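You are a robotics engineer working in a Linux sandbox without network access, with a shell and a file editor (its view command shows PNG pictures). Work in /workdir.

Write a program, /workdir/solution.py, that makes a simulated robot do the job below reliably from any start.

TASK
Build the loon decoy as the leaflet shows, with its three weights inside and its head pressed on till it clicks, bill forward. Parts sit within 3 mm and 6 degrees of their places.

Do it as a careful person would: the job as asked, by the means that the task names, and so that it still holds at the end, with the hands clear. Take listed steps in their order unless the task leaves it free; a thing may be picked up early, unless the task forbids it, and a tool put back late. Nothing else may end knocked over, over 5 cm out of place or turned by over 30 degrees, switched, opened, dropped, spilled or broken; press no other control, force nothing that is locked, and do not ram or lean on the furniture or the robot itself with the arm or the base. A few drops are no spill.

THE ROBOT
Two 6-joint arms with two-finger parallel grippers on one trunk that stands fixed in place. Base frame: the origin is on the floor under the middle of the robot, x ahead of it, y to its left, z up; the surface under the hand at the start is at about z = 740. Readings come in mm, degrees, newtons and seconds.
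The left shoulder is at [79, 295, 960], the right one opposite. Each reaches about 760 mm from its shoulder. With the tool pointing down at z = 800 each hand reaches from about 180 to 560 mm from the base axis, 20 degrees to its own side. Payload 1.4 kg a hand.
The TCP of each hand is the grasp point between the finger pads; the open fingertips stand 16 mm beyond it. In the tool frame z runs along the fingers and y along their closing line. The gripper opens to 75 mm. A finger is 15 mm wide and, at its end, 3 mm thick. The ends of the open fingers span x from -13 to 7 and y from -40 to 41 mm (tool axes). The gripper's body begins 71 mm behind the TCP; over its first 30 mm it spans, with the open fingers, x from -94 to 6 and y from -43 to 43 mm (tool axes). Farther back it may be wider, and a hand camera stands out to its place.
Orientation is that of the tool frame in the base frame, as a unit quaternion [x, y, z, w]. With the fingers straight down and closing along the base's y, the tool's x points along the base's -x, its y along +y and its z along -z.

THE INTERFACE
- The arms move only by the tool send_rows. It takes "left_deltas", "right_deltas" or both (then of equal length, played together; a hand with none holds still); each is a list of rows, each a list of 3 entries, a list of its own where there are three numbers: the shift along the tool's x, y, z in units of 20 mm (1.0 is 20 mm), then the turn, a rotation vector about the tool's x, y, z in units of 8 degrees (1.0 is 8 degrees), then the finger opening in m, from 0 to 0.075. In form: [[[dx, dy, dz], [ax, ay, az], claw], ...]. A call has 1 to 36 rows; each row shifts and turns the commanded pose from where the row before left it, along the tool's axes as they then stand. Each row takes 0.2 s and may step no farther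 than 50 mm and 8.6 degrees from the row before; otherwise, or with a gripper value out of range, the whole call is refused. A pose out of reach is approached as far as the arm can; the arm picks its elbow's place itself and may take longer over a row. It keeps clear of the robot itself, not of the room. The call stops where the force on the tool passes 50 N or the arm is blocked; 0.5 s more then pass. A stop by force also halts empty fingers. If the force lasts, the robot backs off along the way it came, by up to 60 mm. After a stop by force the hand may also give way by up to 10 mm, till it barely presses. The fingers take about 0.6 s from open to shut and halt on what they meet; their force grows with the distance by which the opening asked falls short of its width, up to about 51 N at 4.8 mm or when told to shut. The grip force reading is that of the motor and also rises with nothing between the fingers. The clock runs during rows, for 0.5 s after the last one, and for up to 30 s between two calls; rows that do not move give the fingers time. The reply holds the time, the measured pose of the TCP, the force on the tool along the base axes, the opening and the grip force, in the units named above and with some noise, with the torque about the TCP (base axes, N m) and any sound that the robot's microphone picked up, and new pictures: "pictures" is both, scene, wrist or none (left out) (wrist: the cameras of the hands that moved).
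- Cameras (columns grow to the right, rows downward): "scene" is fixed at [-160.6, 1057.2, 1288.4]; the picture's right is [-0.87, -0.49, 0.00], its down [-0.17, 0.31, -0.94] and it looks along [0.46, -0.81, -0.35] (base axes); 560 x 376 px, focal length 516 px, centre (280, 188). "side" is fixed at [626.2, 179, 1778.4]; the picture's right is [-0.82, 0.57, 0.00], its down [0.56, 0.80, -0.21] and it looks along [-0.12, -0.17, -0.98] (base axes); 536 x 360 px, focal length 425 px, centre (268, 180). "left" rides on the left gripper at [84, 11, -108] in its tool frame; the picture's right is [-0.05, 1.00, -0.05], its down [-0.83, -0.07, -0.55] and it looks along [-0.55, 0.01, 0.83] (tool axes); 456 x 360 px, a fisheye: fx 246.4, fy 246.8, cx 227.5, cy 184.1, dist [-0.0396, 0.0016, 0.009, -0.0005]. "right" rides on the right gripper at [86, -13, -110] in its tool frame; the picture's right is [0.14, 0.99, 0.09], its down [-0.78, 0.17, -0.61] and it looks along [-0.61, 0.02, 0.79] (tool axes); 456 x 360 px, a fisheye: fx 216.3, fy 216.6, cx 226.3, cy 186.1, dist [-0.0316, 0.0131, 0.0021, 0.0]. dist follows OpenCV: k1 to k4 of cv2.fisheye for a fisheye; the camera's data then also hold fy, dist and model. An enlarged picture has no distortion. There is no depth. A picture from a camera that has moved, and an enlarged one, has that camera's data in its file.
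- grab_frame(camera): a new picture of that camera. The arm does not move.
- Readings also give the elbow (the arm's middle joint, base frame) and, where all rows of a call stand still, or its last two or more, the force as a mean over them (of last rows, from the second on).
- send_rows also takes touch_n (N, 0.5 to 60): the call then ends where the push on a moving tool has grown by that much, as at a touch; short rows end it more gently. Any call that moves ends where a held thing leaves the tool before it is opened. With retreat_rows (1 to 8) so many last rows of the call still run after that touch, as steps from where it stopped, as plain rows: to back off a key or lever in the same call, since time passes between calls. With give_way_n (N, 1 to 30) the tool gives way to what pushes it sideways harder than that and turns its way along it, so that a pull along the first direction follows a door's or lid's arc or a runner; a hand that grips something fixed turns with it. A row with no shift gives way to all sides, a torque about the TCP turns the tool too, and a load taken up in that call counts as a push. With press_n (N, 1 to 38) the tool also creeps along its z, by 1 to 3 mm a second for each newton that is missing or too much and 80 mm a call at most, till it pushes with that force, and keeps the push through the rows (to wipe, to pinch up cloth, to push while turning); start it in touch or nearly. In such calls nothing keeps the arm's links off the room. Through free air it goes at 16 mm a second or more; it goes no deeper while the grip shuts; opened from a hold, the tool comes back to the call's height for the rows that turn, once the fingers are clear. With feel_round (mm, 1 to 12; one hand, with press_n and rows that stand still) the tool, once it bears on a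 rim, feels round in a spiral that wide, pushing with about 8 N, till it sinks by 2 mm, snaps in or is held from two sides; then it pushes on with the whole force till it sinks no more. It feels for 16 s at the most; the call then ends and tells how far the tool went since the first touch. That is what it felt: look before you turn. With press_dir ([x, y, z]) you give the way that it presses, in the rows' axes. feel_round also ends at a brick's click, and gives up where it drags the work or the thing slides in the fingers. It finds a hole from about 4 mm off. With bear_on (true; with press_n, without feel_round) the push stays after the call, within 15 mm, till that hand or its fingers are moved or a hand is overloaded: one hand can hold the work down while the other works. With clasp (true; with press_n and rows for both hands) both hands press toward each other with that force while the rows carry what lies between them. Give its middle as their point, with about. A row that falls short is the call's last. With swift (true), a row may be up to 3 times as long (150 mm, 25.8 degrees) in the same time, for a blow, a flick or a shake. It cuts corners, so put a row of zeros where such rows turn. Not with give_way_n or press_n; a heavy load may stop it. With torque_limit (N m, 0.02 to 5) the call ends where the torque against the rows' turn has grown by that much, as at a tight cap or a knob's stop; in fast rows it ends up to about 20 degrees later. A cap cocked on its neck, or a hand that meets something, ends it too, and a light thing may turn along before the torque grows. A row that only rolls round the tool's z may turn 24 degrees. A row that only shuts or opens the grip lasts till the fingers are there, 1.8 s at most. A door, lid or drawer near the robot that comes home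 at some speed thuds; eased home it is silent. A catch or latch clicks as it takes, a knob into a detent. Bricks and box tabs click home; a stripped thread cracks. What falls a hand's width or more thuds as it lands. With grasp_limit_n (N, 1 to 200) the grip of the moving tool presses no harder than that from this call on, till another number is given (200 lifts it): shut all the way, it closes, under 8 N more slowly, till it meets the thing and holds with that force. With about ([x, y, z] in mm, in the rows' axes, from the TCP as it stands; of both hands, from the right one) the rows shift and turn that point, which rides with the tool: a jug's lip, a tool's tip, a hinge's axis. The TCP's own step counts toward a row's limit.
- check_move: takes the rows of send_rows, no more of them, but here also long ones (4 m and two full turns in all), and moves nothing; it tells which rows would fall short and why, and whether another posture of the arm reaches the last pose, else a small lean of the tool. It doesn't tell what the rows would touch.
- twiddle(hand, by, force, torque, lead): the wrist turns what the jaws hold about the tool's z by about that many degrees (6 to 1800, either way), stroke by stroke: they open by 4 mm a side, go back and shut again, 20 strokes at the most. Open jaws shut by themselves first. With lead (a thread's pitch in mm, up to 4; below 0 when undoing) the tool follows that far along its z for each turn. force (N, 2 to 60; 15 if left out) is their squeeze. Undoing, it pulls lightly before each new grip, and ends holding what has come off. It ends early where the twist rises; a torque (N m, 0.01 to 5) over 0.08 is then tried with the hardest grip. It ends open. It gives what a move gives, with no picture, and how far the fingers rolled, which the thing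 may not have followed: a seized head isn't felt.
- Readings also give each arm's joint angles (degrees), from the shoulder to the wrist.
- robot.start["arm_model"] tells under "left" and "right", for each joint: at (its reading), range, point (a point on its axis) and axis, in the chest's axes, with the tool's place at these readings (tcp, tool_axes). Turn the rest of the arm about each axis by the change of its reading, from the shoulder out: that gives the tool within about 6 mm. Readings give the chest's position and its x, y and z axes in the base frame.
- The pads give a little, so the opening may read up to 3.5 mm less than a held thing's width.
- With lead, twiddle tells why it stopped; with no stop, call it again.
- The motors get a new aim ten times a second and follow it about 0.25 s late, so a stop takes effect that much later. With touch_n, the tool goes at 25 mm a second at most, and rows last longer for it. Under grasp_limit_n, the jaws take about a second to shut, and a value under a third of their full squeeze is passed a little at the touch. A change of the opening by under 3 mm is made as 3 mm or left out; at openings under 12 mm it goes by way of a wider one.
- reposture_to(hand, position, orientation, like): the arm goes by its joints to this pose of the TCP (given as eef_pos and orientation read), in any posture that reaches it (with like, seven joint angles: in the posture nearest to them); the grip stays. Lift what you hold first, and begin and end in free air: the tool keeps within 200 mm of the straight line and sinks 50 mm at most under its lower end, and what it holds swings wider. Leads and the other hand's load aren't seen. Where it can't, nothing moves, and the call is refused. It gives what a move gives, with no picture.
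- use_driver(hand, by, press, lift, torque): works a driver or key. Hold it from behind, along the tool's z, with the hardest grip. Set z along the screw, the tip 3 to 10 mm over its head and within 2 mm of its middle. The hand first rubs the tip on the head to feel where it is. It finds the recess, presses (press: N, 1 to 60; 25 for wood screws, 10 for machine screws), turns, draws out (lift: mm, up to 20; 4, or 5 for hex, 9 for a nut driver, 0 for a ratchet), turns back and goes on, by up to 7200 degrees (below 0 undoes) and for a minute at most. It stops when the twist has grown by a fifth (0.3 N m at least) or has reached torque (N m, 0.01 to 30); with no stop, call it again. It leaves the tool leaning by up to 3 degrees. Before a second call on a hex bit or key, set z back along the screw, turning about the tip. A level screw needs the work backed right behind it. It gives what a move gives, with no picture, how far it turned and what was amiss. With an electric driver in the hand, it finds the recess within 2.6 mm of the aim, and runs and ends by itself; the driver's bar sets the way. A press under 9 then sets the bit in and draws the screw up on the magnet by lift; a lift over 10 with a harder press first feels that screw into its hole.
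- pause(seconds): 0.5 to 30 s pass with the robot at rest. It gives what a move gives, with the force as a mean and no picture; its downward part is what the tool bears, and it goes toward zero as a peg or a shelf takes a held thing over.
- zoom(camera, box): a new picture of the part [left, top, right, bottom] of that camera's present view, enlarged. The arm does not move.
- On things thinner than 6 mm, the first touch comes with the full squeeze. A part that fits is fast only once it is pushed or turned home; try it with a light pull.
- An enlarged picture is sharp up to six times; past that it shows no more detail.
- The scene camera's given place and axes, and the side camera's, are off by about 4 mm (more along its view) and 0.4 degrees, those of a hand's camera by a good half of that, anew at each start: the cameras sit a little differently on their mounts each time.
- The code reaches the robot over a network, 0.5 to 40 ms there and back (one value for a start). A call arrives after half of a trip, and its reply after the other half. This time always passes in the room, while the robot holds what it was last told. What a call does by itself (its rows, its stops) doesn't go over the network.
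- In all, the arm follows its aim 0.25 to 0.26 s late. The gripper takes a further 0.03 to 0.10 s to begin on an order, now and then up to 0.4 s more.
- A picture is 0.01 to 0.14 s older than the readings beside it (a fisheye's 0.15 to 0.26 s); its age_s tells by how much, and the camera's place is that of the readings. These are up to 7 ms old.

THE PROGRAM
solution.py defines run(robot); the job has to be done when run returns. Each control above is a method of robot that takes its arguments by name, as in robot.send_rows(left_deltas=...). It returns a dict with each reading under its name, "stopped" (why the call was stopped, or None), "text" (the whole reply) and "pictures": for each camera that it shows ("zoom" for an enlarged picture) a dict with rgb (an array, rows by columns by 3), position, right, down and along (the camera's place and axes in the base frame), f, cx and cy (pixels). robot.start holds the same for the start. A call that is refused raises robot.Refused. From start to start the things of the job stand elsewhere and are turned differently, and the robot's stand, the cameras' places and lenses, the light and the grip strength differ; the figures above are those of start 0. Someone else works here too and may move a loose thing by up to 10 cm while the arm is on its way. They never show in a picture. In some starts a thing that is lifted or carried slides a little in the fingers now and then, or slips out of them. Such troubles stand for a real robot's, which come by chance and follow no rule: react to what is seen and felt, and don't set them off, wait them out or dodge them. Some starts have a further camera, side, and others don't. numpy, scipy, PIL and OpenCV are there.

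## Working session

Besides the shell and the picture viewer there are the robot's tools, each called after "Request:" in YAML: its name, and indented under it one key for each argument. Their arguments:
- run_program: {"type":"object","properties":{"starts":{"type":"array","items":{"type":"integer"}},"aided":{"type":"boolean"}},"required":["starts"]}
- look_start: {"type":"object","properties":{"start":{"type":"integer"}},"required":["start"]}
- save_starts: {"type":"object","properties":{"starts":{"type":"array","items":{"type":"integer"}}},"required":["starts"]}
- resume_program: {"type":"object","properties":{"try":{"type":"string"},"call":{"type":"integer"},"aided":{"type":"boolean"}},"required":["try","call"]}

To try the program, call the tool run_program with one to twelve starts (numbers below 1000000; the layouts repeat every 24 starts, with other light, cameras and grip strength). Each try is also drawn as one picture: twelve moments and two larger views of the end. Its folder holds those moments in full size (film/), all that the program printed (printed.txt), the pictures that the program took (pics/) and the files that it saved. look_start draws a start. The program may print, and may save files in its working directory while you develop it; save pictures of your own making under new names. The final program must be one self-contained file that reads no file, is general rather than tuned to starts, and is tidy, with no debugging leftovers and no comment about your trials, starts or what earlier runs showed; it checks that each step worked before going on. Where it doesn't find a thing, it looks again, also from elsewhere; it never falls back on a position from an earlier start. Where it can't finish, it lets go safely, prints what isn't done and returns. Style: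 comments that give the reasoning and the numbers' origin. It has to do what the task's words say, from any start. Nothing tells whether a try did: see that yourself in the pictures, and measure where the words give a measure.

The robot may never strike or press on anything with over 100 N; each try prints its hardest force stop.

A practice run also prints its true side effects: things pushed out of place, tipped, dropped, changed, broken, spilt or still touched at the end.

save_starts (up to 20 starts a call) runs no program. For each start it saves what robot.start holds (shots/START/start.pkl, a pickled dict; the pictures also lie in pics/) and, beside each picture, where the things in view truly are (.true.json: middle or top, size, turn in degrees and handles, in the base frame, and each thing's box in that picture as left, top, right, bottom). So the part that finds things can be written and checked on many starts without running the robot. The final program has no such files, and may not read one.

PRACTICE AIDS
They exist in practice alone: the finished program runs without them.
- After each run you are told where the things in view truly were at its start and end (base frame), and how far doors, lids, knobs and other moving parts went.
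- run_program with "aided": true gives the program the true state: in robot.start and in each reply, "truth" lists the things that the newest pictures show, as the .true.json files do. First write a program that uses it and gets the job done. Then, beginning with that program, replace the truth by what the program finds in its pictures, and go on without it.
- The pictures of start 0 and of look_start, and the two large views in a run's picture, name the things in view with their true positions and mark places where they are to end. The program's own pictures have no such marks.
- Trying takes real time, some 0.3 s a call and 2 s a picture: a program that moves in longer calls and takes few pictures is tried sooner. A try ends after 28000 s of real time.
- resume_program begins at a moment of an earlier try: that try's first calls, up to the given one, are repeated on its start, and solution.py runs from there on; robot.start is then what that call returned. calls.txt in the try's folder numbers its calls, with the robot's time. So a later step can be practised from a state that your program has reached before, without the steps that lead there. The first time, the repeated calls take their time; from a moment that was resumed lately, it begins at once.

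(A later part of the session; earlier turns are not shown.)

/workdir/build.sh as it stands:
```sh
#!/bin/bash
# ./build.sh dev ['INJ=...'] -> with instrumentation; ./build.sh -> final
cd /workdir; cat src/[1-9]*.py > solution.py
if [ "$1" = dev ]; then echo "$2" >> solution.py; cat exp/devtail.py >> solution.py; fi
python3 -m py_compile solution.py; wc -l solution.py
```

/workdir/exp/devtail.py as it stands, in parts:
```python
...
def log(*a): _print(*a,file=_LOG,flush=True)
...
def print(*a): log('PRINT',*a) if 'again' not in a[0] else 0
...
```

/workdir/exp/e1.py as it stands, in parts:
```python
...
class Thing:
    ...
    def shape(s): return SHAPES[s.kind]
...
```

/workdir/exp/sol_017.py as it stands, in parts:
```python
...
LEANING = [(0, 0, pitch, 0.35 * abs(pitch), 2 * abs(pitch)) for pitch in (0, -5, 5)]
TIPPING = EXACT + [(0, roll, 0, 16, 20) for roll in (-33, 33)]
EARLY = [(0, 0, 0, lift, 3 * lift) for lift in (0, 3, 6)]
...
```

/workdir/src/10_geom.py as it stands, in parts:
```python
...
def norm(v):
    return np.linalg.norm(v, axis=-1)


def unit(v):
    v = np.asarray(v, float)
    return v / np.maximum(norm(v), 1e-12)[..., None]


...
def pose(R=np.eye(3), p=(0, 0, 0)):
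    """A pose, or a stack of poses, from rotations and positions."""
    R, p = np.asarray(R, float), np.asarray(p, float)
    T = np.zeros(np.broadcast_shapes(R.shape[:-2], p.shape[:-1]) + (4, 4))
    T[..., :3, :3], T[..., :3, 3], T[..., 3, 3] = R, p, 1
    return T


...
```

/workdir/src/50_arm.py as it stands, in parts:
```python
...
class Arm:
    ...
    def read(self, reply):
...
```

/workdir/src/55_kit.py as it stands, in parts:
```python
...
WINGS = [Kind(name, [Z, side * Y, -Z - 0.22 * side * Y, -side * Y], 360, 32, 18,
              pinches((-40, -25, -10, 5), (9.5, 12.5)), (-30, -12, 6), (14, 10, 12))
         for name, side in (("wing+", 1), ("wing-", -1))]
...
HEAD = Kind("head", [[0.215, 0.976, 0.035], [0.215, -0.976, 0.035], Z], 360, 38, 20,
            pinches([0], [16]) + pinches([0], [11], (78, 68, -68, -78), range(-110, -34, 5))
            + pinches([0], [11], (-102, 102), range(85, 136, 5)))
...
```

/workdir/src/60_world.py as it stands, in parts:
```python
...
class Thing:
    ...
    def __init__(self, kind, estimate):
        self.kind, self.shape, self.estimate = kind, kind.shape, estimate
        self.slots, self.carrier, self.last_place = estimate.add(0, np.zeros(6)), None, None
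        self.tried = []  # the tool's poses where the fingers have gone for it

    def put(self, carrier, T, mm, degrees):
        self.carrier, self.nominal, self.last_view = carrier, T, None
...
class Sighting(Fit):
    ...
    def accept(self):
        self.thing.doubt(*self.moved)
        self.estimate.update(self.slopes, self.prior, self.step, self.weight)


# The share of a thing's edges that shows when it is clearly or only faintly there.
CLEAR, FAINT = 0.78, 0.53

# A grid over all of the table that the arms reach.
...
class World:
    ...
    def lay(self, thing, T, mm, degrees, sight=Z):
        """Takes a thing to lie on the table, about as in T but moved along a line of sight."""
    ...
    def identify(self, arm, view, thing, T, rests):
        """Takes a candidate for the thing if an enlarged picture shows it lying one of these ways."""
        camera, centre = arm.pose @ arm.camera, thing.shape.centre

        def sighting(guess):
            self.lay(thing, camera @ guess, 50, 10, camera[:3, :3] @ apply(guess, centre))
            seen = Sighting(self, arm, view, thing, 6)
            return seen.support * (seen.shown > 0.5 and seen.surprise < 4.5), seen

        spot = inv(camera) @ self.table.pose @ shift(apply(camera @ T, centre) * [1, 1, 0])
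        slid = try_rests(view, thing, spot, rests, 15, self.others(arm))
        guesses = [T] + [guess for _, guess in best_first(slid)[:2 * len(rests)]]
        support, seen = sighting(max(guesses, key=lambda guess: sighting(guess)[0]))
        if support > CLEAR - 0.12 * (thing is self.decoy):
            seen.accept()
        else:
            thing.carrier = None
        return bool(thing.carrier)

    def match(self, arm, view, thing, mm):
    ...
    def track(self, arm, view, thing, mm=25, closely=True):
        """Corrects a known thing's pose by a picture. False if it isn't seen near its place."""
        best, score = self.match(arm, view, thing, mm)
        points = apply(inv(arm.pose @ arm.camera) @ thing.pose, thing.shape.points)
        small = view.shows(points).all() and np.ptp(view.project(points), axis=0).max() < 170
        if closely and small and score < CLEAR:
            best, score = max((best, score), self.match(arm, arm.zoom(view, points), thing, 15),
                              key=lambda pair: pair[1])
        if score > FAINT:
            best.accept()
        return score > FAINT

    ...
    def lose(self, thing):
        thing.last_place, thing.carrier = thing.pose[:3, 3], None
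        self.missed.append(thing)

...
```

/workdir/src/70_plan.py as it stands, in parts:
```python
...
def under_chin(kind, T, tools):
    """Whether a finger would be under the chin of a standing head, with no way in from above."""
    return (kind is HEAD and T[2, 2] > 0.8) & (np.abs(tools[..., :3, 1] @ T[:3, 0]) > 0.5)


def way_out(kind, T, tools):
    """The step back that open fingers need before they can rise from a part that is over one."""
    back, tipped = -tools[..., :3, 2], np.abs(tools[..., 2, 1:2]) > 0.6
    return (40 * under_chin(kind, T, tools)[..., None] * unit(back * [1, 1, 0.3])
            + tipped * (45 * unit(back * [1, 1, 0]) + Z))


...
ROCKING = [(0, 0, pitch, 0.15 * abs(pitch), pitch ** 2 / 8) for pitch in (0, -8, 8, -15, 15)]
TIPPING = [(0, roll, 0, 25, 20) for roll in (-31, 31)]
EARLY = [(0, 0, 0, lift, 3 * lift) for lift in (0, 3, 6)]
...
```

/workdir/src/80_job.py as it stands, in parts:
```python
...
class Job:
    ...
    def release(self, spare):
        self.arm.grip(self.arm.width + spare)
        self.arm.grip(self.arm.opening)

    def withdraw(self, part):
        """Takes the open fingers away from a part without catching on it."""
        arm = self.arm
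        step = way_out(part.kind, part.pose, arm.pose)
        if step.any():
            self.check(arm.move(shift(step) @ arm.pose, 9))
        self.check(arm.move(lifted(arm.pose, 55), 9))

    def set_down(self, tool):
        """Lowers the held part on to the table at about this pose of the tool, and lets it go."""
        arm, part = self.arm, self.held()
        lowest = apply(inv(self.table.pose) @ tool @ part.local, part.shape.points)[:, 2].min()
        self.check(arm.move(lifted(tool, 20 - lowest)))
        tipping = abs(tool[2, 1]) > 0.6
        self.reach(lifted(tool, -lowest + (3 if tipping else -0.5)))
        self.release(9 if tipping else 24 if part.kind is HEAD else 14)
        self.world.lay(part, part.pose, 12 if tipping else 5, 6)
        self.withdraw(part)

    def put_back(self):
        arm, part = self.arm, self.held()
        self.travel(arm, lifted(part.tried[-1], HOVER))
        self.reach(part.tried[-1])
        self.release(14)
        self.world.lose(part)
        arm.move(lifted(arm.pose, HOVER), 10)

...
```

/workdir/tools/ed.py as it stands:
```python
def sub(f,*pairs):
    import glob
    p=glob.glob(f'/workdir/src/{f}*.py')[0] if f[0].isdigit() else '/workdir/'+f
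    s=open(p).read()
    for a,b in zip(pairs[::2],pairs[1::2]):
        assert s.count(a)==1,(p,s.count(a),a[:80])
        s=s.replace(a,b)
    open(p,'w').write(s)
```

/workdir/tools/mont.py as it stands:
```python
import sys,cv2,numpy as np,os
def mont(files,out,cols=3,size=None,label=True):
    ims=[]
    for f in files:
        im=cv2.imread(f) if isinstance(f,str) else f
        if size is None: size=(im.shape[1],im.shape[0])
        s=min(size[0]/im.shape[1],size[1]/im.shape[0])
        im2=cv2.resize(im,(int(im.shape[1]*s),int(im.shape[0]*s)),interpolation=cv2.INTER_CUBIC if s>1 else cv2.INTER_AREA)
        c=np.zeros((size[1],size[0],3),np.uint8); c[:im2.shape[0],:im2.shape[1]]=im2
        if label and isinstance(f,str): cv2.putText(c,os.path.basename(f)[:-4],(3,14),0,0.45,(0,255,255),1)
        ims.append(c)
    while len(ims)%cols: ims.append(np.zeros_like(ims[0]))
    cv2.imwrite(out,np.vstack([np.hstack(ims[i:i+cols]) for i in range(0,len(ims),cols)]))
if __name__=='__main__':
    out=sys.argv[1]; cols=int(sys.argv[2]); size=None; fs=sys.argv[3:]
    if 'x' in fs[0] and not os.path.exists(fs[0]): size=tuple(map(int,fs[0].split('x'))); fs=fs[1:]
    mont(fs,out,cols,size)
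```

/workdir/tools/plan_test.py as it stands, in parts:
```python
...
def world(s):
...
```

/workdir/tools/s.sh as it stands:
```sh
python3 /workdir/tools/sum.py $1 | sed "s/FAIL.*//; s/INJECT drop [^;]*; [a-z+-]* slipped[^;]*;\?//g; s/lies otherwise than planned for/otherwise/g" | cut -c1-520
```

View /workdir/v/a.png

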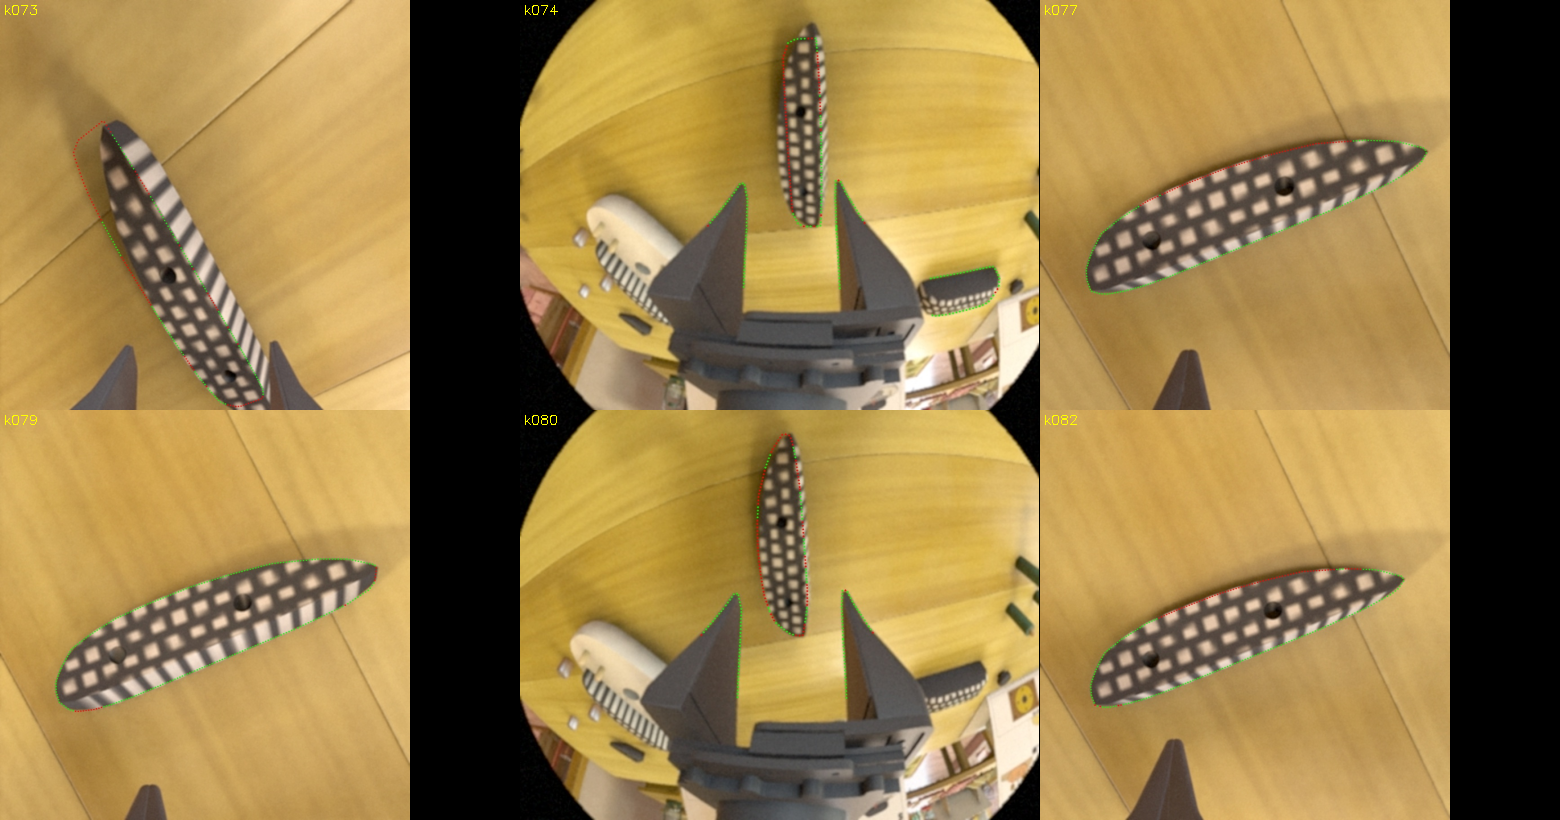

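```bash
cd /workdir && cat src/30_vision.py | sed -n '60,200p'; python3 - <<'EOF'
import cv2,numpy as np
d='runs/028_start9/'
a=cv2.imread(d+'k080.jpg')[30:430,380:560]; b=cv2.imread(d+'k082.jpg'); print(b.shape)
a=cv2.resize(a,None,fx=2,fy=2,interpolation=cv2.INTER_CUBIC); h,w=b.shape[:2]; b=b[int(h*.33):int(h*.77)]; b=cv2.resize(b,None,fx=1100/w,fy=1100/w)
o=np.zeros((800,1460,3),np.uint8); o[:,:360]=a; o[:b.shape[0],360:360+b.shape[1]]=b; cv2.imwrite('v/a.png',o)
EOF
```

```text
    def pattern(self):
        """The fine pattern of light and dark, which a change of lighting leaves much the same."""
        light = np.log(self.rgb.sum(-1) + 24)
        return light - cv2.GaussianBlur(light, (0, 0), 5)

    def find_slopes(self, shrink, spots):
        """Relative colour gradients of the shrunk picture, as it is and without its light spots."""
        small = cv2.resize(self.rgb, None, fx=shrink, fy=shrink, interpolation=cv2.INTER_AREA)
        disc = cv2.getStructuringElement(cv2.MORPH_ELLIPSE, (spots, spots))
        both = []
        for image in (small, cv2.morphologyEx(small, cv2.MORPH_OPEN, disc)):
            image = cv2.GaussianBlur(image, (0, 0), 0.8)
            level = 3.2 * (cv2.dilate(image, np.ones((5, 5), np.uint8)) + 12)
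            both.append(np.stack([cv2.Sobel(image, -1, *d) / level for d in ((1, 0), (0, 1))], 2))
        return np.pad(both, [(0, 0)] + [(BORDER, BORDER)] * 2 + [(0, 0)] * 2)


class Trace:
    """Samples along those edges of a shape that should be visible, with their picture normals.

    others lists (shape, pose) of the things that may hide them or stand behind them.
    """

    def __init__(self, view, shape, T, others=(), pixels=3.0):
        eye = inv(T)[:3, 3]
        self.scale = view.scale(apply(T, shape.centre))
        self.spacing = pixels / self.scale
        lines = [s for s in shape.solids if s.traced] + shape.rims
        points, ahead, owner = [], [], []
        for k, line in enumerate(lines):
            loop = line.points[line.outline(eye)]
            if len(loop):
                loop = np.vstack([loop, loop[:1]])
                seen = unit(loop - eye) * norm(shape.centre - eye)
                run = np.r_[0, np.cumsum(norm(np.diff(seen, axis=0)))]
                at = np.arange(self.spacing / 2, run[-1], self.spacing)
                for store, where in ((points, at), (ahead, at + 0.02 * self.spacing)):
                    store.append(np.array([np.interp(where, run, c) for c in loop.T]).T)
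                owner += [k] * len(at)
        self.points, self.owner = np.vstack(points), np.array(owner, int)
        self.tone = np.array([line.tone for line in lines])[self.owner]
        seen = apply(T, self.points)
        self.uv = view.project(seen)
        along = unit(view.project(apply(T, np.vstack(ahead))) - self.uv)
        self.normal = np.c_[along[:, 1], -along[:, 0]]

        # An edge is of no use where it is hidden, or dark and next to something dark.
        rays, depth = unit(seen), norm(seen)
        self.visible = self.points[:, 2] > np.array([line.known_from for line in lines])[self.owner]
        for other, pose_, grow in [(shape, T, -0.1)] + [(s, P, 1.2) for s, P in others]:
            other_eye, other_rays = inv(pose_)[:3, 3], rays @ pose_[:3, :3]
            for solid in other.solids:
                test = self.owner != (lines.index(solid) if grow < 0 and solid.traced else -1)
                entry = np.full(len(rays), np.inf)
                entry[test] = solid.entry(other_eye, other_rays[test], grow)
                self.visible &= entry > depth - 2.5
                if solid.tone in (DARK, CHECKED):
                    if shape.gaps:
                        entry[test] = solid.entry(other_eye, other_rays[test], shape.gaps)
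                    self.visible &= np.isinf(entry) | (self.tone > CHECKED)
            if grow < 0:
                self.whole = max(self.visible.sum(), 1)
        self.visible &= view.shows(seen)

    def responses(self, view, reach):
        """Edge contrast along each sample's normal, in half pixels out to +-reach."""
        offsets = np.arange(-2 * reach - 2, 2 * reach + 3) / 2
        at = (self.uv[:, None] + self.normal[:, None] * offsets[:, None]).astype(np.float32)
        ribbon = cv2.remap(view.rgb, at, None, cv2.INTER_LINEAR, borderMode=cv2.BORDER_REPLICATE)
        # White checks and stripes are under 9 mm long: wipe them out along the edge.
        for k in np.unique(self.owner[self.tone == CHECKED]):
            rows = self.owner == k
            size = int(10 / self.spacing) + 1
            ribbon[rows] = ndimage.grey_opening(ribbon[rows], size=(size, 1, 1), mode="wrap")
        change = ribbon[:, 4:] - ribbon[:, :-4]
        level = ndimage.maximum_filter1d(ribbon, 15, axis=1)[:, 2:-2] + 12
        response = np.zeros(change.shape[:2])
        for tone in np.unique(self.tone):
            response[self.tone == tone] = contrast((change / level)[self.tone == tone], tone)
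        return offsets[2:-2], response


def contrast(change, tone):
    """Edge strength (1 is a clear edge) from the relative outward change of red, green, blue.

    Dark parts stand out from wood and hull in red. The pale ones stand out from wood in blue,
    or in red where they are in shadow. Steel mirrors its surroundings, so any change counts.
    """
    if tone == STEEL:
        return norm(change) / 0.2
    if tone in (DARK, CHECKED):
        return change[..., 0] / 0.25
    if tone == PALE:
        return np.maximum(change[..., 2] / -0.15, change[..., 0] / 0.3)
    return change[..., 2] / 0.15


class Fit:
    """A shape's pose from the edges within mm of T's, with a prior (mean, covariance of a step).

    support is the share of the visible edge that was found, shown the share of the whole edge
    that is visible, and weight the information that the picture gives about a step from pose.
    """

    def __init__(self, view, shape, T, prior, others, mm):
        mean, stiffness = prior[0], inv(prior[1])
        self.pose, self.support, self.shown, self.weight = T, 0.0, 0.0, np.zeros((6, 6))
        widest = np.clip(mm * view.scale(apply(T, shape.centre)), 4, 30)
        for reach in np.rint(np.geomspace(widest, 1.8, int(1.6 * np.log2(widest)))):
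            trace = self.trace = Trace(view, shape, self.pose, others)
            use = trace.visible
            if use.sum() < 10:
                self.support, self.found = 0.0, np.zeros(use.sum())
                return
            offset, strength = peaks(*trace.responses(view, reach))
            offset, strength = offset[use], np.clip(strength[use], 0, 1) ** 2
            points, uv, normal = trace.points[use], trace.uv[use], trace.normal[use]

            def across(P):
                return dot(view.project(apply(P, points)) - uv, normal)

            J = np.array([across(nudged(self.pose, 1e-4 * e, shape.centre))
                          for e in np.eye(6)]).T / 1e-4
            # Each sample pulls toward the edges near it; "near" shrinks from round to round.
            for sigma in np.geomspace(reach / 2, max(reach / 5, 0.5), 5):
                miss = offset - across(self.pose)[:, None]
                pull = strength * np.exp(-0.5 * (miss / sigma) ** 2)
                pull /= pull.sum(1, keepdims=True) + 0.15
                # Neighbouring samples err together, so each counts as good to 2 sigma only.
                self.weight = (J.T * pull.sum(1)) @ J / (2 * sigma) ** 2
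                push = J.T @ dot(pull, miss) / (2 * sigma) ** 2
                push += stiffness @ step_between(self.pose, mean, shape.centre)
                step = np.linalg.solve(self.weight + stiffness, push)
                self.pose = nudged(self.pose, step, shape.centre)
            miss = offset - across(self.pose)[:, None]
            close = np.abs(miss) < max(0.9, shape.tolerance * trace.scale)
            self.found = (np.clip(4 * strength, 0, 1) * close).max(1)
            self.support, self.shown = self.found.mean(), use.sum() / trace.whole

(912, 912, 3)
```

View /workdir/v/a.png

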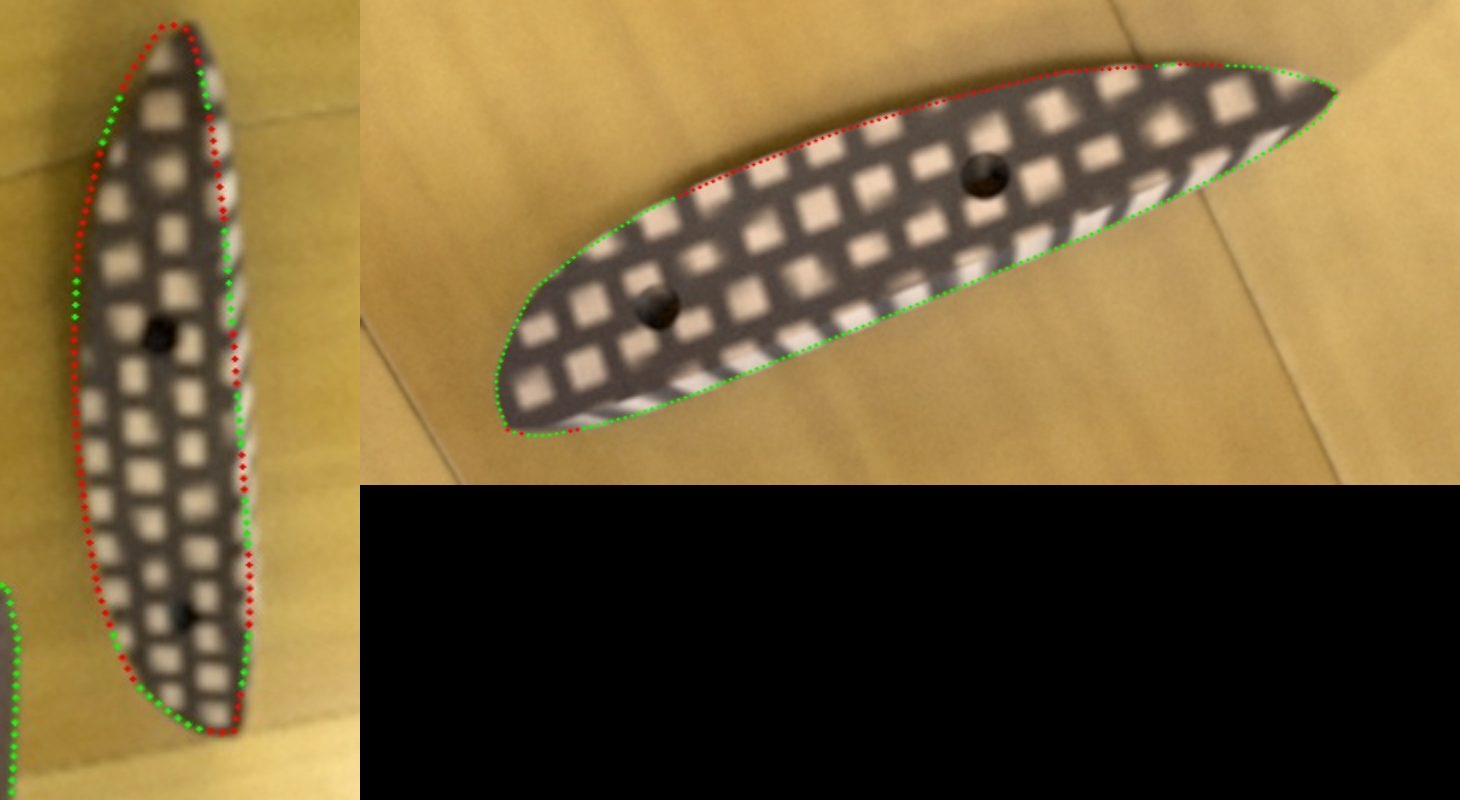

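```bash
cd /workdir && python3 - <<'EOF'
exec(open('tools/ed.py').read())
sub('70','''    return (40 * under_chin(kind, T, tools)[..., None] * unit(back * [1, 1, 0.3])
            + tipped * (45 * unit(back * [1, 1, 0]) + Z))''','''    return 40 * under_chin(kind, T, tools)[..., None] * unit(back * [1, 1, 0.3]) + 36 * tipped * back''',
'for roll in (-31, 31)]','for roll in (-33, 33)]')
sub('55','(14, 10, 12))','(11, 8, 11))')
sub('80','''        self.release(9 if tipping else 24 if part.kind is HEAD else 14)
        self.world.lay(part, part.pose, 12 if tipping else 5, 6)
        self.withdraw(part)
''','''        self.release(6 if tipping else 24 if part.kind is HEAD else 14)
        self.world.lay(part, part.pose, 5, 6)
        self.withdraw(part)
        if tipping:
            self.world.lose(part)  # it may have tipped either way
''','-lowest + (3 if tipping else -0.5)','-lowest + (2 if tipping else -0.5)')
sub('60','''        self.tried = []  # the tool's poses where the fingers have gone for it
''','''        self.tried = []  # the tool's poses where the fingers have gone for it
        self.faint = 0.53  # the share of its edges that shows when it is only faintly seen
''','''# The share of a thing's edges that shows when it is clearly or only faintly there.
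CLEAR, FAINT = 0.78, 0.53
''','''CLEAR = 0.78  # the share of a thing's edges that shows when it is clearly there
''','''        if score > FAINT:
            best.accept()
        return score > FAINT''','''        if score > thing.faint:
            best.accept()
        return score > thing.faint''','''            seen.accept()
        else:
            thing.carrier = None''','''            seen.accept()
            if thing.last_place is not None and norm(thing.pose[:3, 3] - thing.last_place) < 6:
                thing.faint = max(thing.faint - 0.08, 0.3)  # it hadn't gone, so it is hard to see
        else:
            thing.carrier = None''')
EOF
grep -n FAINT src/*.py exp/devtail.py; ./build.sh dev 'INJ=dict(drop={"wing+":2,"wing-":2},upto=2,roll=(60,85))'
```

```text
2009 solution.py
```

Request:
run_program:
  starts: [8,9,10,11]
  aided: true

```text
start 8: the program ran to its end; ended at 976 s after 541 calls; force stops 0; side effects: none; picture: runs/029_start8/film.png
truly, at the start (base frame, mm): decoy hull middle [429.0, -210.0, 784.0], turned -98.0 degrees; decoy wing middle [494.0, 46.0, 758.0], turned -96.0 degrees; decoy wing middle [398.0, 79.0, 758.0], turned -91.0 degrees; ballast weight middle [586.0, -322.0, 759.0], turned -155.0 degrees; ballast weight middle [464.0, -371.0, 759.0], turned -154.0 degrees; ballast weight middle [406.0, -489.0, 759.0], turned 0.0 degrees; decoy back middle [578.0, -186.0, 768.0], turned -99.0 degrees; decoy tail middle [334.0, -82.0, 758.0], turned 53.0 degrees; striped collar middle [312.0, -262.0, 754.0], turned 107.0 degrees; decoy head middle [309.0, -409.0, 759.0], turned 21.0 degrees; reel rung middle [416.0, 286.0, 776.0], turned -142.0 degrees; reel rung middle [551.0, 265.0, 776.0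], turned -91.0 degrees
truly, at the end (base frame, mm): decoy hull middle [430.0, -210.0, 784.0], turned -98.0 degrees; decoy wing middle [466.0, -231.0, 798.0], turned -97.0 degrees; decoy wing middle [389.0, -220.0, 798.0], turned -98.0 degrees; ballast weight middle [586.0, -322.0, 759.0], turned -155.0 degrees; ballast weight middle [464.0, -371.0, 759.0], turned -154.0 degrees; ballast weight middle [406.0, -489.0, 759.0], turned 0.0 degrees; decoy back middle [578.0, -186.0, 768.0], turned -99.0 degrees; decoy tail middle [334.0, -82.0, 758.0], turned 53.0 degrees; striped collar middle [312.0, -262.0, 754.0], turned 107.0 degrees; decoy head middle [309.0, -409.0, 759.0], turned 21.0 degrees; decoy leaflet middle [739.0, -327.0, 878.0], turned -93.0 degrees
JUDGE FAIL ['weight', 'weight', 'weight', 'back', 'tail', 'collar', 'head'] n9 worst 361.2 snap False done 2

start 9: the program ran to its end; ended at 460 s after 276 calls; force stops 0; side effects: none; picture: runs/029_start9/film.png
truly, at the start (base frame, mm): decoy hull middle [479.0, -218.0, 783.0], turned -170.0 degrees; decoy wing middle [525.0, 96.0, 757.0], turned -95.0 degrees; decoy wing middle [340.0, 125.0, 757.0], turned -109.0 degrees; ballast weight middle [400.0, -357.0, 758.0], turned 104.0 degrees; ballast weight middle [537.0, -525.0, 758.0], turned 26.0 degrees; ballast weight middle [504.0, -395.0, 758.0], turned -22.0 degrees; decoy back middle [590.0, 164.0, 767.0], turned -102.0 degrees; decoy tail middle [643.0, -445.0, 757.0], turned -156.0 degrees; striped collar middle [643.0, -11.0, 753.0], turned 15.0 degrees; decoy head middle [245.0, -456.0, 758.0], turned -95.0 degrees; reel rung middle [480.0, 392.0, 775.0], turned -84.0 degrees; reel rung middle [418.0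, 261.0, 775.0], turned -129.0 degrees; reel rung middle [484.0, 329.0, 775.0], turned -130.0 degrees; reel wall plate middle [467.0, 548.0, 808.0], turned -67.0 degrees; reel rung middle [490.0, 263.0, 775.0], turned -143.0 degrees; pegged disc middle [488.0, 706.0, 760.0], turned -93.0 degrees
truly, at the end (base frame, mm): decoy hull middle [477.0, -218.0, 783.0], turned -171.0 degrees; decoy wing middle [468.0, -259.0, 797.0], turned -170.0 degrees; decoy wing middle [455.0, -183.0, 797.0], turned -171.0 degrees; ballast weight middle [400.0, -357.0, 758.0], turned 104.0 degrees; ballast weight middle [537.0, -525.0, 758.0], turned 26.0 degrees; ballast weight middle [504.0, -395.0, 758.0], turned -22.0 degrees; decoy back middle [595.0, 165.0, 767.0], turned -94.0 degrees; decoy tail middle [643.0, -445.0, 757.0], turned -156.0 degrees; striped collar middle [643.0, -11.0, 753.0], turned 15.0 degrees; decoy head middle [245.0, -456.0, 758.0], turned -95.0 degrees; decoy leaflet middle [787.0, -127.0, 877.0], turned -93.0 degrees; reel wall plate middle [467.0, 548.0, 808.0], turned -67.0 degrees; reel rung middle [480.0, 392.0, 775.0], turned -84.0 degrees; reel rung middle [490.0, 263.0, 775.0], turned -143.0 degrees
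JUDGE FAIL ['weight', 'weight', 'weight', 'back', 'tail', 'collar', 'head'] n9 worst 447.2 snap False done 2

start 10: the program ran to its end; ended at 486 s after 288 calls; force stops 0; side effects: none; picture: runs/029_start10/film.png
truly, at the start (base frame, mm): decoy hull middle [387.0, -146.0, 772.0], turned -26.0 degrees; decoy wing middle [523.0, 145.0, 746.0], turned -72.0 degrees; decoy wing middle [377.0, 152.0, 746.0], turned -120.0 degrees; ballast weight middle [400.0, -352.0, 747.0], turned -7.0 degrees; ballast weight middle [235.0, -241.0, 747.0], turned -173.0 degrees; ballast weight middle [561.0, -155.0, 747.0], turned 91.0 degrees; decoy back middle [604.0, 74.0, 756.0], turned -94.0 degrees; decoy tail middle [445.0, -310.0, 745.0], turned -106.0 degrees; striped collar middle [498.0, -392.0, 741.0], turned 169.0 degrees; decoy head middle [307.0, -526.0, 746.0], turned -140.0 degrees; reel rung middle [408.0, 303.0, 764.0], turned -109.0 degrees; reel rung middle [490.0, 340.0, 764.0], turned -80.0 degrees
truly, at the end (base frame, mm): decoy hull middle [387.0, -146.0, 772.0], turned -25.0 degrees; decoy wing middle [418.0, -119.0, 786.0], turned -25.0 degrees; decoy wing middle [386.0, -188.0, 786.0], turned -26.0 degrees; ballast weight middle [400.0, -352.0, 747.0], turned -7.0 degrees; ballast weight middle [235.0, -241.0, 747.0], turned -173.0 degrees; ballast weight middle [561.0, -155.0, 747.0], turned 91.0 degrees; decoy back middle [616.0, 68.0, 756.0], turned -113.0 degrees; decoy tail middle [445.0, -310.0, 745.0], turned -106.0 degrees; striped collar middle [498.0, -392.0, 741.0], turned 169.0 degrees; decoy head middle [307.0, -526.0, 746.0], turned -140.0 degrees; decoy leaflet middle [757.0, -212.0, 866.0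], turned -97.0 degrees
JUDGE FAIL ['weight', 'weight', 'weight', 'back', 'tail', 'collar', 'head'] n9 worst 441.5 snap False done 2

start 11: the program ran to its end; ended at 495 s after 323 calls; force stops 0; side effects: none; picture: runs/029_start11/film.png
truly, at the start (base frame, mm): decoy hull middle [422.0, 93.0, 785.0], turned -160.0 degrees; decoy wing middle [478.0, 276.0, 758.0], turned -97.0 degrees; decoy wing middle [369.0, 253.0, 758.0], turned -108.0 degrees; ballast weight middle [669.0, -256.0, 759.0], turned -69.0 degrees; ballast weight middle [398.0, -305.0, 759.0], turned 104.0 degrees; ballast weight middle [614.0, -227.0, 759.0], turned -162.0 degrees; decoy back middle [223.0, 237.0, 769.0], turned -49.0 degrees; decoy tail middle [554.0, -54.0, 758.0], turned 127.0 degrees; striped collar middle [297.0, -102.0, 754.0], turned 52.0 degrees; decoy head middle [539.0, -328.0, 759.0], turned -3.0 degrees; reel rung middle [325.0, 480.0, 776.0], turned -133.0 degrees
truly, at the end (base frame, mm): decoy hull middle [422.0, 93.0, 785.0], turned -160.0 degrees; decoy wing middle [420.0, 52.0, 798.0], turned -160.0 degrees; decoy wing middle [394.0, 124.0, 798.0], turned -161.0 degrees; ballast weight middle [669.0, -256.0, 759.0], turned -69.0 degrees; ballast weight middle [398.0, -305.0, 759.0], turned 104.0 degrees; ballast weight middle [614.0, -227.0, 759.0], turned -162.0 degrees; decoy back middle [223.0, 237.0, 769.0], turned -49.0 degrees; decoy tail middle [554.0, -54.0, 758.0], turned 127.0 degrees; striped collar middle [297.0, -102.0, 754.0], turned 52.0 degrees; decoy head middle [539.0, -328.0, 759.0], turned -3.0 degrees; decoy leaflet middle [784.0, 68.0, 879.0], turned -88.0 degrees; reel rung middle [325.0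, 480.0, 776.0], turned -133.0 degrees; reel rung middle [413.0, 511.0, 776.0], turned -33.0 degrees; reel rung middle [455.0, 540.0, 776.0], turned -35.0 degrees; reel knob middle [589.0, 520.0, 756.0], turned -63.0 degrees; reel rung middle [388.0, 567.0, 776.0], turned -71.0 degrees
JUDGE FAIL ['weight', 'weight', 'weight', 'back', 'tail', 'collar', 'head'] n9 worst 470.5 snap False done 2
```

```bash
cd /workdir && bash tools/s.sh 029; cat > tools/tip.sh <<'EOF'
for d in /workdir/runs/$1*; do sed -n '/INJECT/,$p' $d/log.txt | grep "FOUND\|set_down\|INJECT\|put_back" | sed -E 's/.*INJECT.*/#/; s/.*FOUND .* tilt ([0-9]+)/\1/; s/ *set_down [^|]* tilt ([0-9]+) .*/(D\1)/; s/.*put_back.*/B/' | tr '\n' ' '; echo; done
EOF
bash tools/tip.sh 029
```

```text
029/10 wi:P#!LP#!LP!LPDPI+ wi:P#!LP#!LPI+ | hy-115/88 | 
        wing+ isn't where it was [c132];  
029/11 wi:P#!LP#!LPDLPI+ wi:P#!LP!LP#!LPDLPDLPI+ | hy157/88 | 
         wing- isn't where it was [c211]; 
029/8 wi:P#!LP!LP#!LPDLPDLP!LLLLLLPDLPI+ wi:P#!LP#!LPDLP!LP!LPDLLPDLPI+ | hy119/88 | 
       wing+ isn't where it was [c99];  wing+ slipped  [c220];   wing- slipped  [c419]; wing- slipped  [c435]
029/9 wi:P#!LP#!LPDLLLLPI+ wi:P#!LP#!LPI+ | hy76/88 | 
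         
# 90 # 0 0 (D0) # 91 # 0 
# 167 # 89 (D33) 1 # 89 87 # 169 (D123) 88 (D33) 0 
# 90 90 # 167 (D123) 166 (D123) 92 89 (D33) 1 # 90 # 167 (D123) 91 167 166 (D123) 90 (D33) 0 
# 91 # 90 (D33) 0 # 0 # 0 
```

```bash
cd /workdir && cat > tools/finds.py <<'EOF'
# for each failed re-search lookout: best supports per zoom picture
import sys,glob,re
for d in sorted(sum((glob.glob('/workdir/runs/'+a+'*') for a in sys.argv[1:]),[])):
    L=open(d+'/log.txt').read().split('\n'); 
    for i,l in enumerate(L):
        if 'look_over' in l and 'True' in l:
            best={}; found=False
            for m in L[i+1:]:
                w=m.split()
                if not w or not(w[0][0]=='k' or w[0] in('FOUND','LOSE')): break
                found|=w[0]=='FOUND'
                if w[0][0]=='k' and w[2]=='mm6': best[w[0],w[1]]=max(best.get((w[0],w[1]),(0,)),(float(w[4]),w[6],w[8]))
            if not found: print(d.split('/')[-1],' '.join(l.split()[1:-3]),' '.join(f'{k[0]}:{k[1]}:{v[0]}/{v[1]}/{v[2]}' for k,v in best.items()))
EOF
python3 tools/finds.py 023 024 025 027 029 028_start[268]
```

```text
023_start17 [421.8 -29.1 740.4] 340 0 
023_start17 [421.8 -29.1 740.4] 400 90 
023_start17 [421.8 -29.1 740.4] 330 -90 
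023_start17 (400, -50) 350 -70 
023_start17 (610, -80) 350 -70 
023_start17 (600, -380) 350 -70 
023_start17 (340, -380) 350 -70 
023_start17 [423.2 -27.5 740.5] 340 0 
023_start17 [423.2 -27.5 740.5] 400 90 
023_start17 [423.2 -27.5 740.5] 330 -90 
023_start17 (400, -50) 350 -70 
023_start17 (610, -80) 350 -70 
023_start17 (600, -380) 350 -70 
023_start17 (340, -380) 350 -70 
023_start17 [422.6 -26.8 740.4] 340 0 
023_start17 [422.6 -26.8 740.4] 400 90 
023_start17 [422.6 -26.8 740.4] 330 -90 
023_start17 (400, -50) 350 -70 
023_start17 (610, -80) 350 -70 
023_start17 (600, -380) 350 -70 
023_start17 (340, -380) 350 -70 
023_start17 [421.5 -26.5 740.5] 340 0 
023_start17 [421.5 -26.5 740.5] 400 90 
023_start17 [421.5 -26.5 740.5] 330 -90 
023_start17 (400, -50) 350 -70 
023_start17 [424.5 -28.2 740.5] 340 0 
023_start17 [424.5 -28.2 740.5] 400 90 
023_start17 [424.5 -28.2 740.5] 330 -90 
023_start17 (400, -50) 350 -70 
023_start17 (610, -80) 350 -70 
023_start17 (600, -380) 350 -70 
023_start17 (340, -380) 350 -70 
023_start17 [422.2 -26.6 740.5] 340 0 
023_start17 [422.2 -26.6 740.5] 400 90 
023_start17 [422.2 -26.6 740.5] 330 -90 
023_start17 (400, -50) 350 -70 
023_start17 (610, -80) 350 -70 
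023_start17 (600, -380) 350 -70 
023_start17 (340, -380) 350 -70 
023_start17 [421.1 -28.1 740.4] 340 0 
023_start17 [421.1 -28.1 740.4] 400 90 
023_start17 [421.1 -28.1 740.4] 330 -90 
023_start17 (400, -50) 350 -70 
023_start17 (610, -80) 350 -70 
023_start17 (600, -380) 350 -70 
023_start17 (340, -380) 350 -70 
024_start21 [360.2 -81. 797.8] 340 0 k62:weight:0.76/1.00/1.4 k63:weight:0.72/1.00/1.8 k64:weight:0.71/0.76/2.0
024_start21 [360.2 -81. 797.8] 400 90 k82:weight:0.64/1.00/0.9 k83:weight:0.78/1.00/1.1 k84:weight:0.45/1.00/0.5
024_start21 [360.2 -81. 797.8] 330 -90 k86:weight:0.47/1.00/0.6 k87:weight:0.39/1.00/0.8 k88:weight:0.48/1.00/0.4
024_start21 [ 471.1 -129.8 768.9] 340 0 k115:weight:0.47/1.00/0.6 k116:weight:0.4/1.00/0.9 k117:weight:0.52/1.00/0.7
024_start21 [ 471.1 -129.8 768.9] 400 90 k119:weight:0.26/1.00/0.4 k120:weight:0.57/1.00/0.7 k121:weight:0.43/1.00/1.0
024_start21 [ 471.1 -129.8 768.9] 330 -90 k123:weight:0.56/1.00/0.6 k124:weight:0.54/1.00/1.2 k125:weight:0.59/1.00/0.8
024_start21 (400, -50) 350 -70 k127:weight:0.67/1.00/3.3 k128:weight:0.37/1.00/0.7 k129:weight:0.38/1.00/1.4
024_start21 (610, -80) 350 -70 k131:weight:0.57/1.00/1.5 k132:weight:0.45/1.00/1.0 k133:weight:0.43/1.00/1.6
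024_start21 (600, -380) 350 -70 k135:weight:0.36/1.00/0.8 k136:weight:0.75/0.45/0.9 k137:weight:0.4/1.00/0.5
024_start21 (340, -380) 350 -70 k139:weight:0.43/0.91/0.2 k140:weight:0.32/1.00/0.6 k141:weight:0.56/1.00/0.5
024_start21 (610, 230) 350 -70 k143:weight:0.39/1.00/0.7 k144:weight:0.5/1.00/0.2 k145:weight:0.55/1.00/1.6
024_start21 (450, 400) 350 -70 k147:weight:0.46/1.00/1.3 k148:weight:0.59/1.00/2.8 k149:weight:0.45/1.00/1.3
024_start21 (340, 230) 350 -70 k151:weight:0.54/1.00/0.2 k152:weight:0.4/1.00/1.5 k153:weight:0.43/1.00/0.7
024_start21 (400, -50) 330 70 k155:weight:0.39/1.00/1.2 k156:weight:0.37/1.00/0.6 k157:weight:0.4/1.00/1.0
024_start21 (610, -80) 330 70 k159:weight:0.52/1.00/1.4 k160:weight:0.39/1.00/0.8 k161:weight:0.46/1.00/0.6
024_start21 (600, -380) 330 70 k163:weight:0.37/1.00/0.6 k164:weight:0.55/1.00/1.5 k165:weight:0.67/1.00/2.6
024_start21 (340, -380) 330 70 k167:weight:0.81/0.46/0.4 k168:weight:0.66/0.53/0.3 k169:weight:0.7/0.86/1.1
024_start21 (610, 230) 330 70 k171:weight:0.55/1.00/0.7 k172:weight:0.78/0.26/0.5 k173:weight:0.46/1.00/1.5
024_start21 (450, 400) 330 70 k175:weight:0.56/1.00/1.0 k176:weight:0.48/1.00/1.1 k177:weight:0.45/1.00/2.8
024_start21 (340, 230) 330 70 k179:weight:0.5/1.00/2.1 k180:weight:0.44/1.00/0.9
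024_start23 [627.2 -51.3 746.4] 340 0 k103:tail:0.73/1.00/1.7 k104:tail:0.27/0.57/1.1 k105:tail:0.21/0.68/0.6
024_start23 [627.2 -51.3 746.4] 400 90 k107:tail:0.72/1.00/1.5 k108:tail:0.22/0.50/0.1 k109:tail:0.24/0.20/0.1
024_start23 [627.2 -51.3 746.4] 330 -90 k111:tail:0.75/1.00/1.0 k112:tail:0.13/0.49/0.3
024_start23 (400, -50) 350 -70 k114:tail:0.76/1.00/0.8 k115:tail:0.86/0.29/0.3
024_start23 (610, -80) 350 -70 k117:tail:0.73/1.00/1.2 k118:tail:0.25/0.45/0.8 k119:tail:0.14/0.52/0.4
024_start23 (600, -380) 350 -70 k121:tail:0.43/0.72/1.2 k122:tail:0.53/0.44/1.7 k123:tail:0.45/1.00/0.4
024_start23 (340, -380) 350 -70 k125:tail:0.43/1.00/1.8 k126:tail:0.52/0.80/0.9
024_start3 [505.5 -27.8 736.5] 340 0 
024_start3 [505.5 -27.8 736.5] 400 90 
024_start3 [505.5 -27.8 736.5] 330 -90 
024_start3 (400, -50) 350 -70 k138:hull:0.47/0.89/0.7
024_start3 (610, -80) 350 -70 
024_start3 (600, -380) 350 -70 
024_start3 (340, -380) 350 -70 
024_start3 (610, 230) 350 -70 
024_start3 (450, 400) 350 -70 
024_start3 (340, 230) 350 -70 
024_start3 (400, -50) 330 70 
024_start3 (610, -80) 330 70 k147:hull:0.6/0.71/1.3
024_start3 (600, -380) 330 70 
024_start3 (340, -380) 330 70 
024_start3 (610, 230) 330 70 
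024_start3 (450, 400) 330 70 
024_start3 (340, 230) 330 70 
027_start0 [653.5 -62.2 833.6] 340 0 k96:weight:0.67/1.00/0.8 k97:weight:0.4/1.00/0.4 k98:weight:0.25/1.00/0.4
027_start0 [651.4 -61.8 831.1] 340 0 
027_start1 [514.5 158.7 850.8] 340 0 k41:wing+:0.74/0.79/0.7 k42:wing+:0.45/1.00/3.4
027_start1 [ 591. -266.3 845. ] 340 0 k118:weight:0.77/1.00/1.2 k119:weight:0.69/1.00/2.2 k120:weight:0.81/0.38/0.9
027_start1 [ 573.1 -349.5 880.2] 340 0 k136:weight:0.76/1.00/1.8 k137:weight:0.74/0.58/0.9 k138:weight:0.34/1.00/0.4
028_start8 [493.6 52.7 854.4] 340 0 k40:wing+:0.78/1.00/4.8 k41:wing+:0.49/0.92/0.5
028_start8 [ 449.8 -509.5 746.3] 340 0 k75:wing+:0.5/1.00/2.8 k76:wing+:0.38/0.57/0.8 k77:wing+:0.77/1.00/1.6
028_start8 [ 449.8 -509.5 746.3] 400 90 k79:wing+:0.62/1.00/2.0 k80:wing+:0.51/1.00/0.7 k81:wing+:0.72/1.00/0.8
029_start8 [ 469.2 -470.6 804.7] 340 0 k70:wing+:0.54/0.61/0.4 k71:wing+:0.48/1.00/2.1 k72:wing+:0.36/0.58/0.3
029_start8 [ 469.2 -470.6 804.7] 400 90 k74:wing+:0.5/1.00/1.3 k75:wing+:0.45/1.00/0.5 k76:wing+:0.39/0.68/3.1
029_start8 [ 469.2 -470.6 804.7] 330 -90 k78:wing+:0.64/1.00/6.7 k79:wing+:0.55/1.00/4.1
029_start8 (400, -50) 350 -70 k81:wing+:0.42/1.00/2.0
029_start8 (610, -80) 350 -70 k83:wing+:0.32/0.78/0.3
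029_start8 [382.7 200.2 761.7] 340 0 k133:wing-:0.74/1.00/2.7
029_start9 [329.9 -89.6 742.4] 340 0 k49:wing+:0.33/0.68/1.3 k50:wing+:0.59/1.00/1.1
029_start9 [329.9 -89.6 742.4] 400 90 k52:wing+:0.68/1.00/1.2 k53:wing+:0.41/0.81/3.5
029_start9 [329.9 -89.6 742.4] 330 -90 k55:wing+:0.66/1.00/0.9
```

```bash
cd /workdir && r=runs; python3 tools/mont.py v/a.png 4 390x390 $r/029_start9/k050.jpg $r/029_start9/k052.jpg $r/029_start9/k055.jpg $r/024_start23/k103.jpg $r/024_start23/k111.jpg $r/029_start8/k074.jpg $r/029_start8/k078.jpg $r/028_start8/k077.jpg $r/027_start0/k096.jpg $r/027_start1/k118.jpg $r/027_start1/k136.jpg $r/029_start8/k133.jpg; python3 tools/sum.py 023_start17 | cut -c1-400
```

```text
023/17 wi:PI+ wi:PI+ we:PI+ we:PI+ we:PI+ ta:PDPI+ ba:PDPI!LLLLLLLLI!LLLLLLLLI!LLLLLLLLI!LLLLLI!LLLLLLLLI!LLLLLLLLI!LLLLLLLLI+ co:PI+ he:PDPDPI- | hy-1/1 | OK 1.9
      hull isn't where it was [c358]; hull isn't where it was [c401]; hull isn't where it was [c448]; hull isn't where it was [c492]; hull isn't where it was [c525]; hull isn't where it was [c570]; hull isn't where it was [c609]
```

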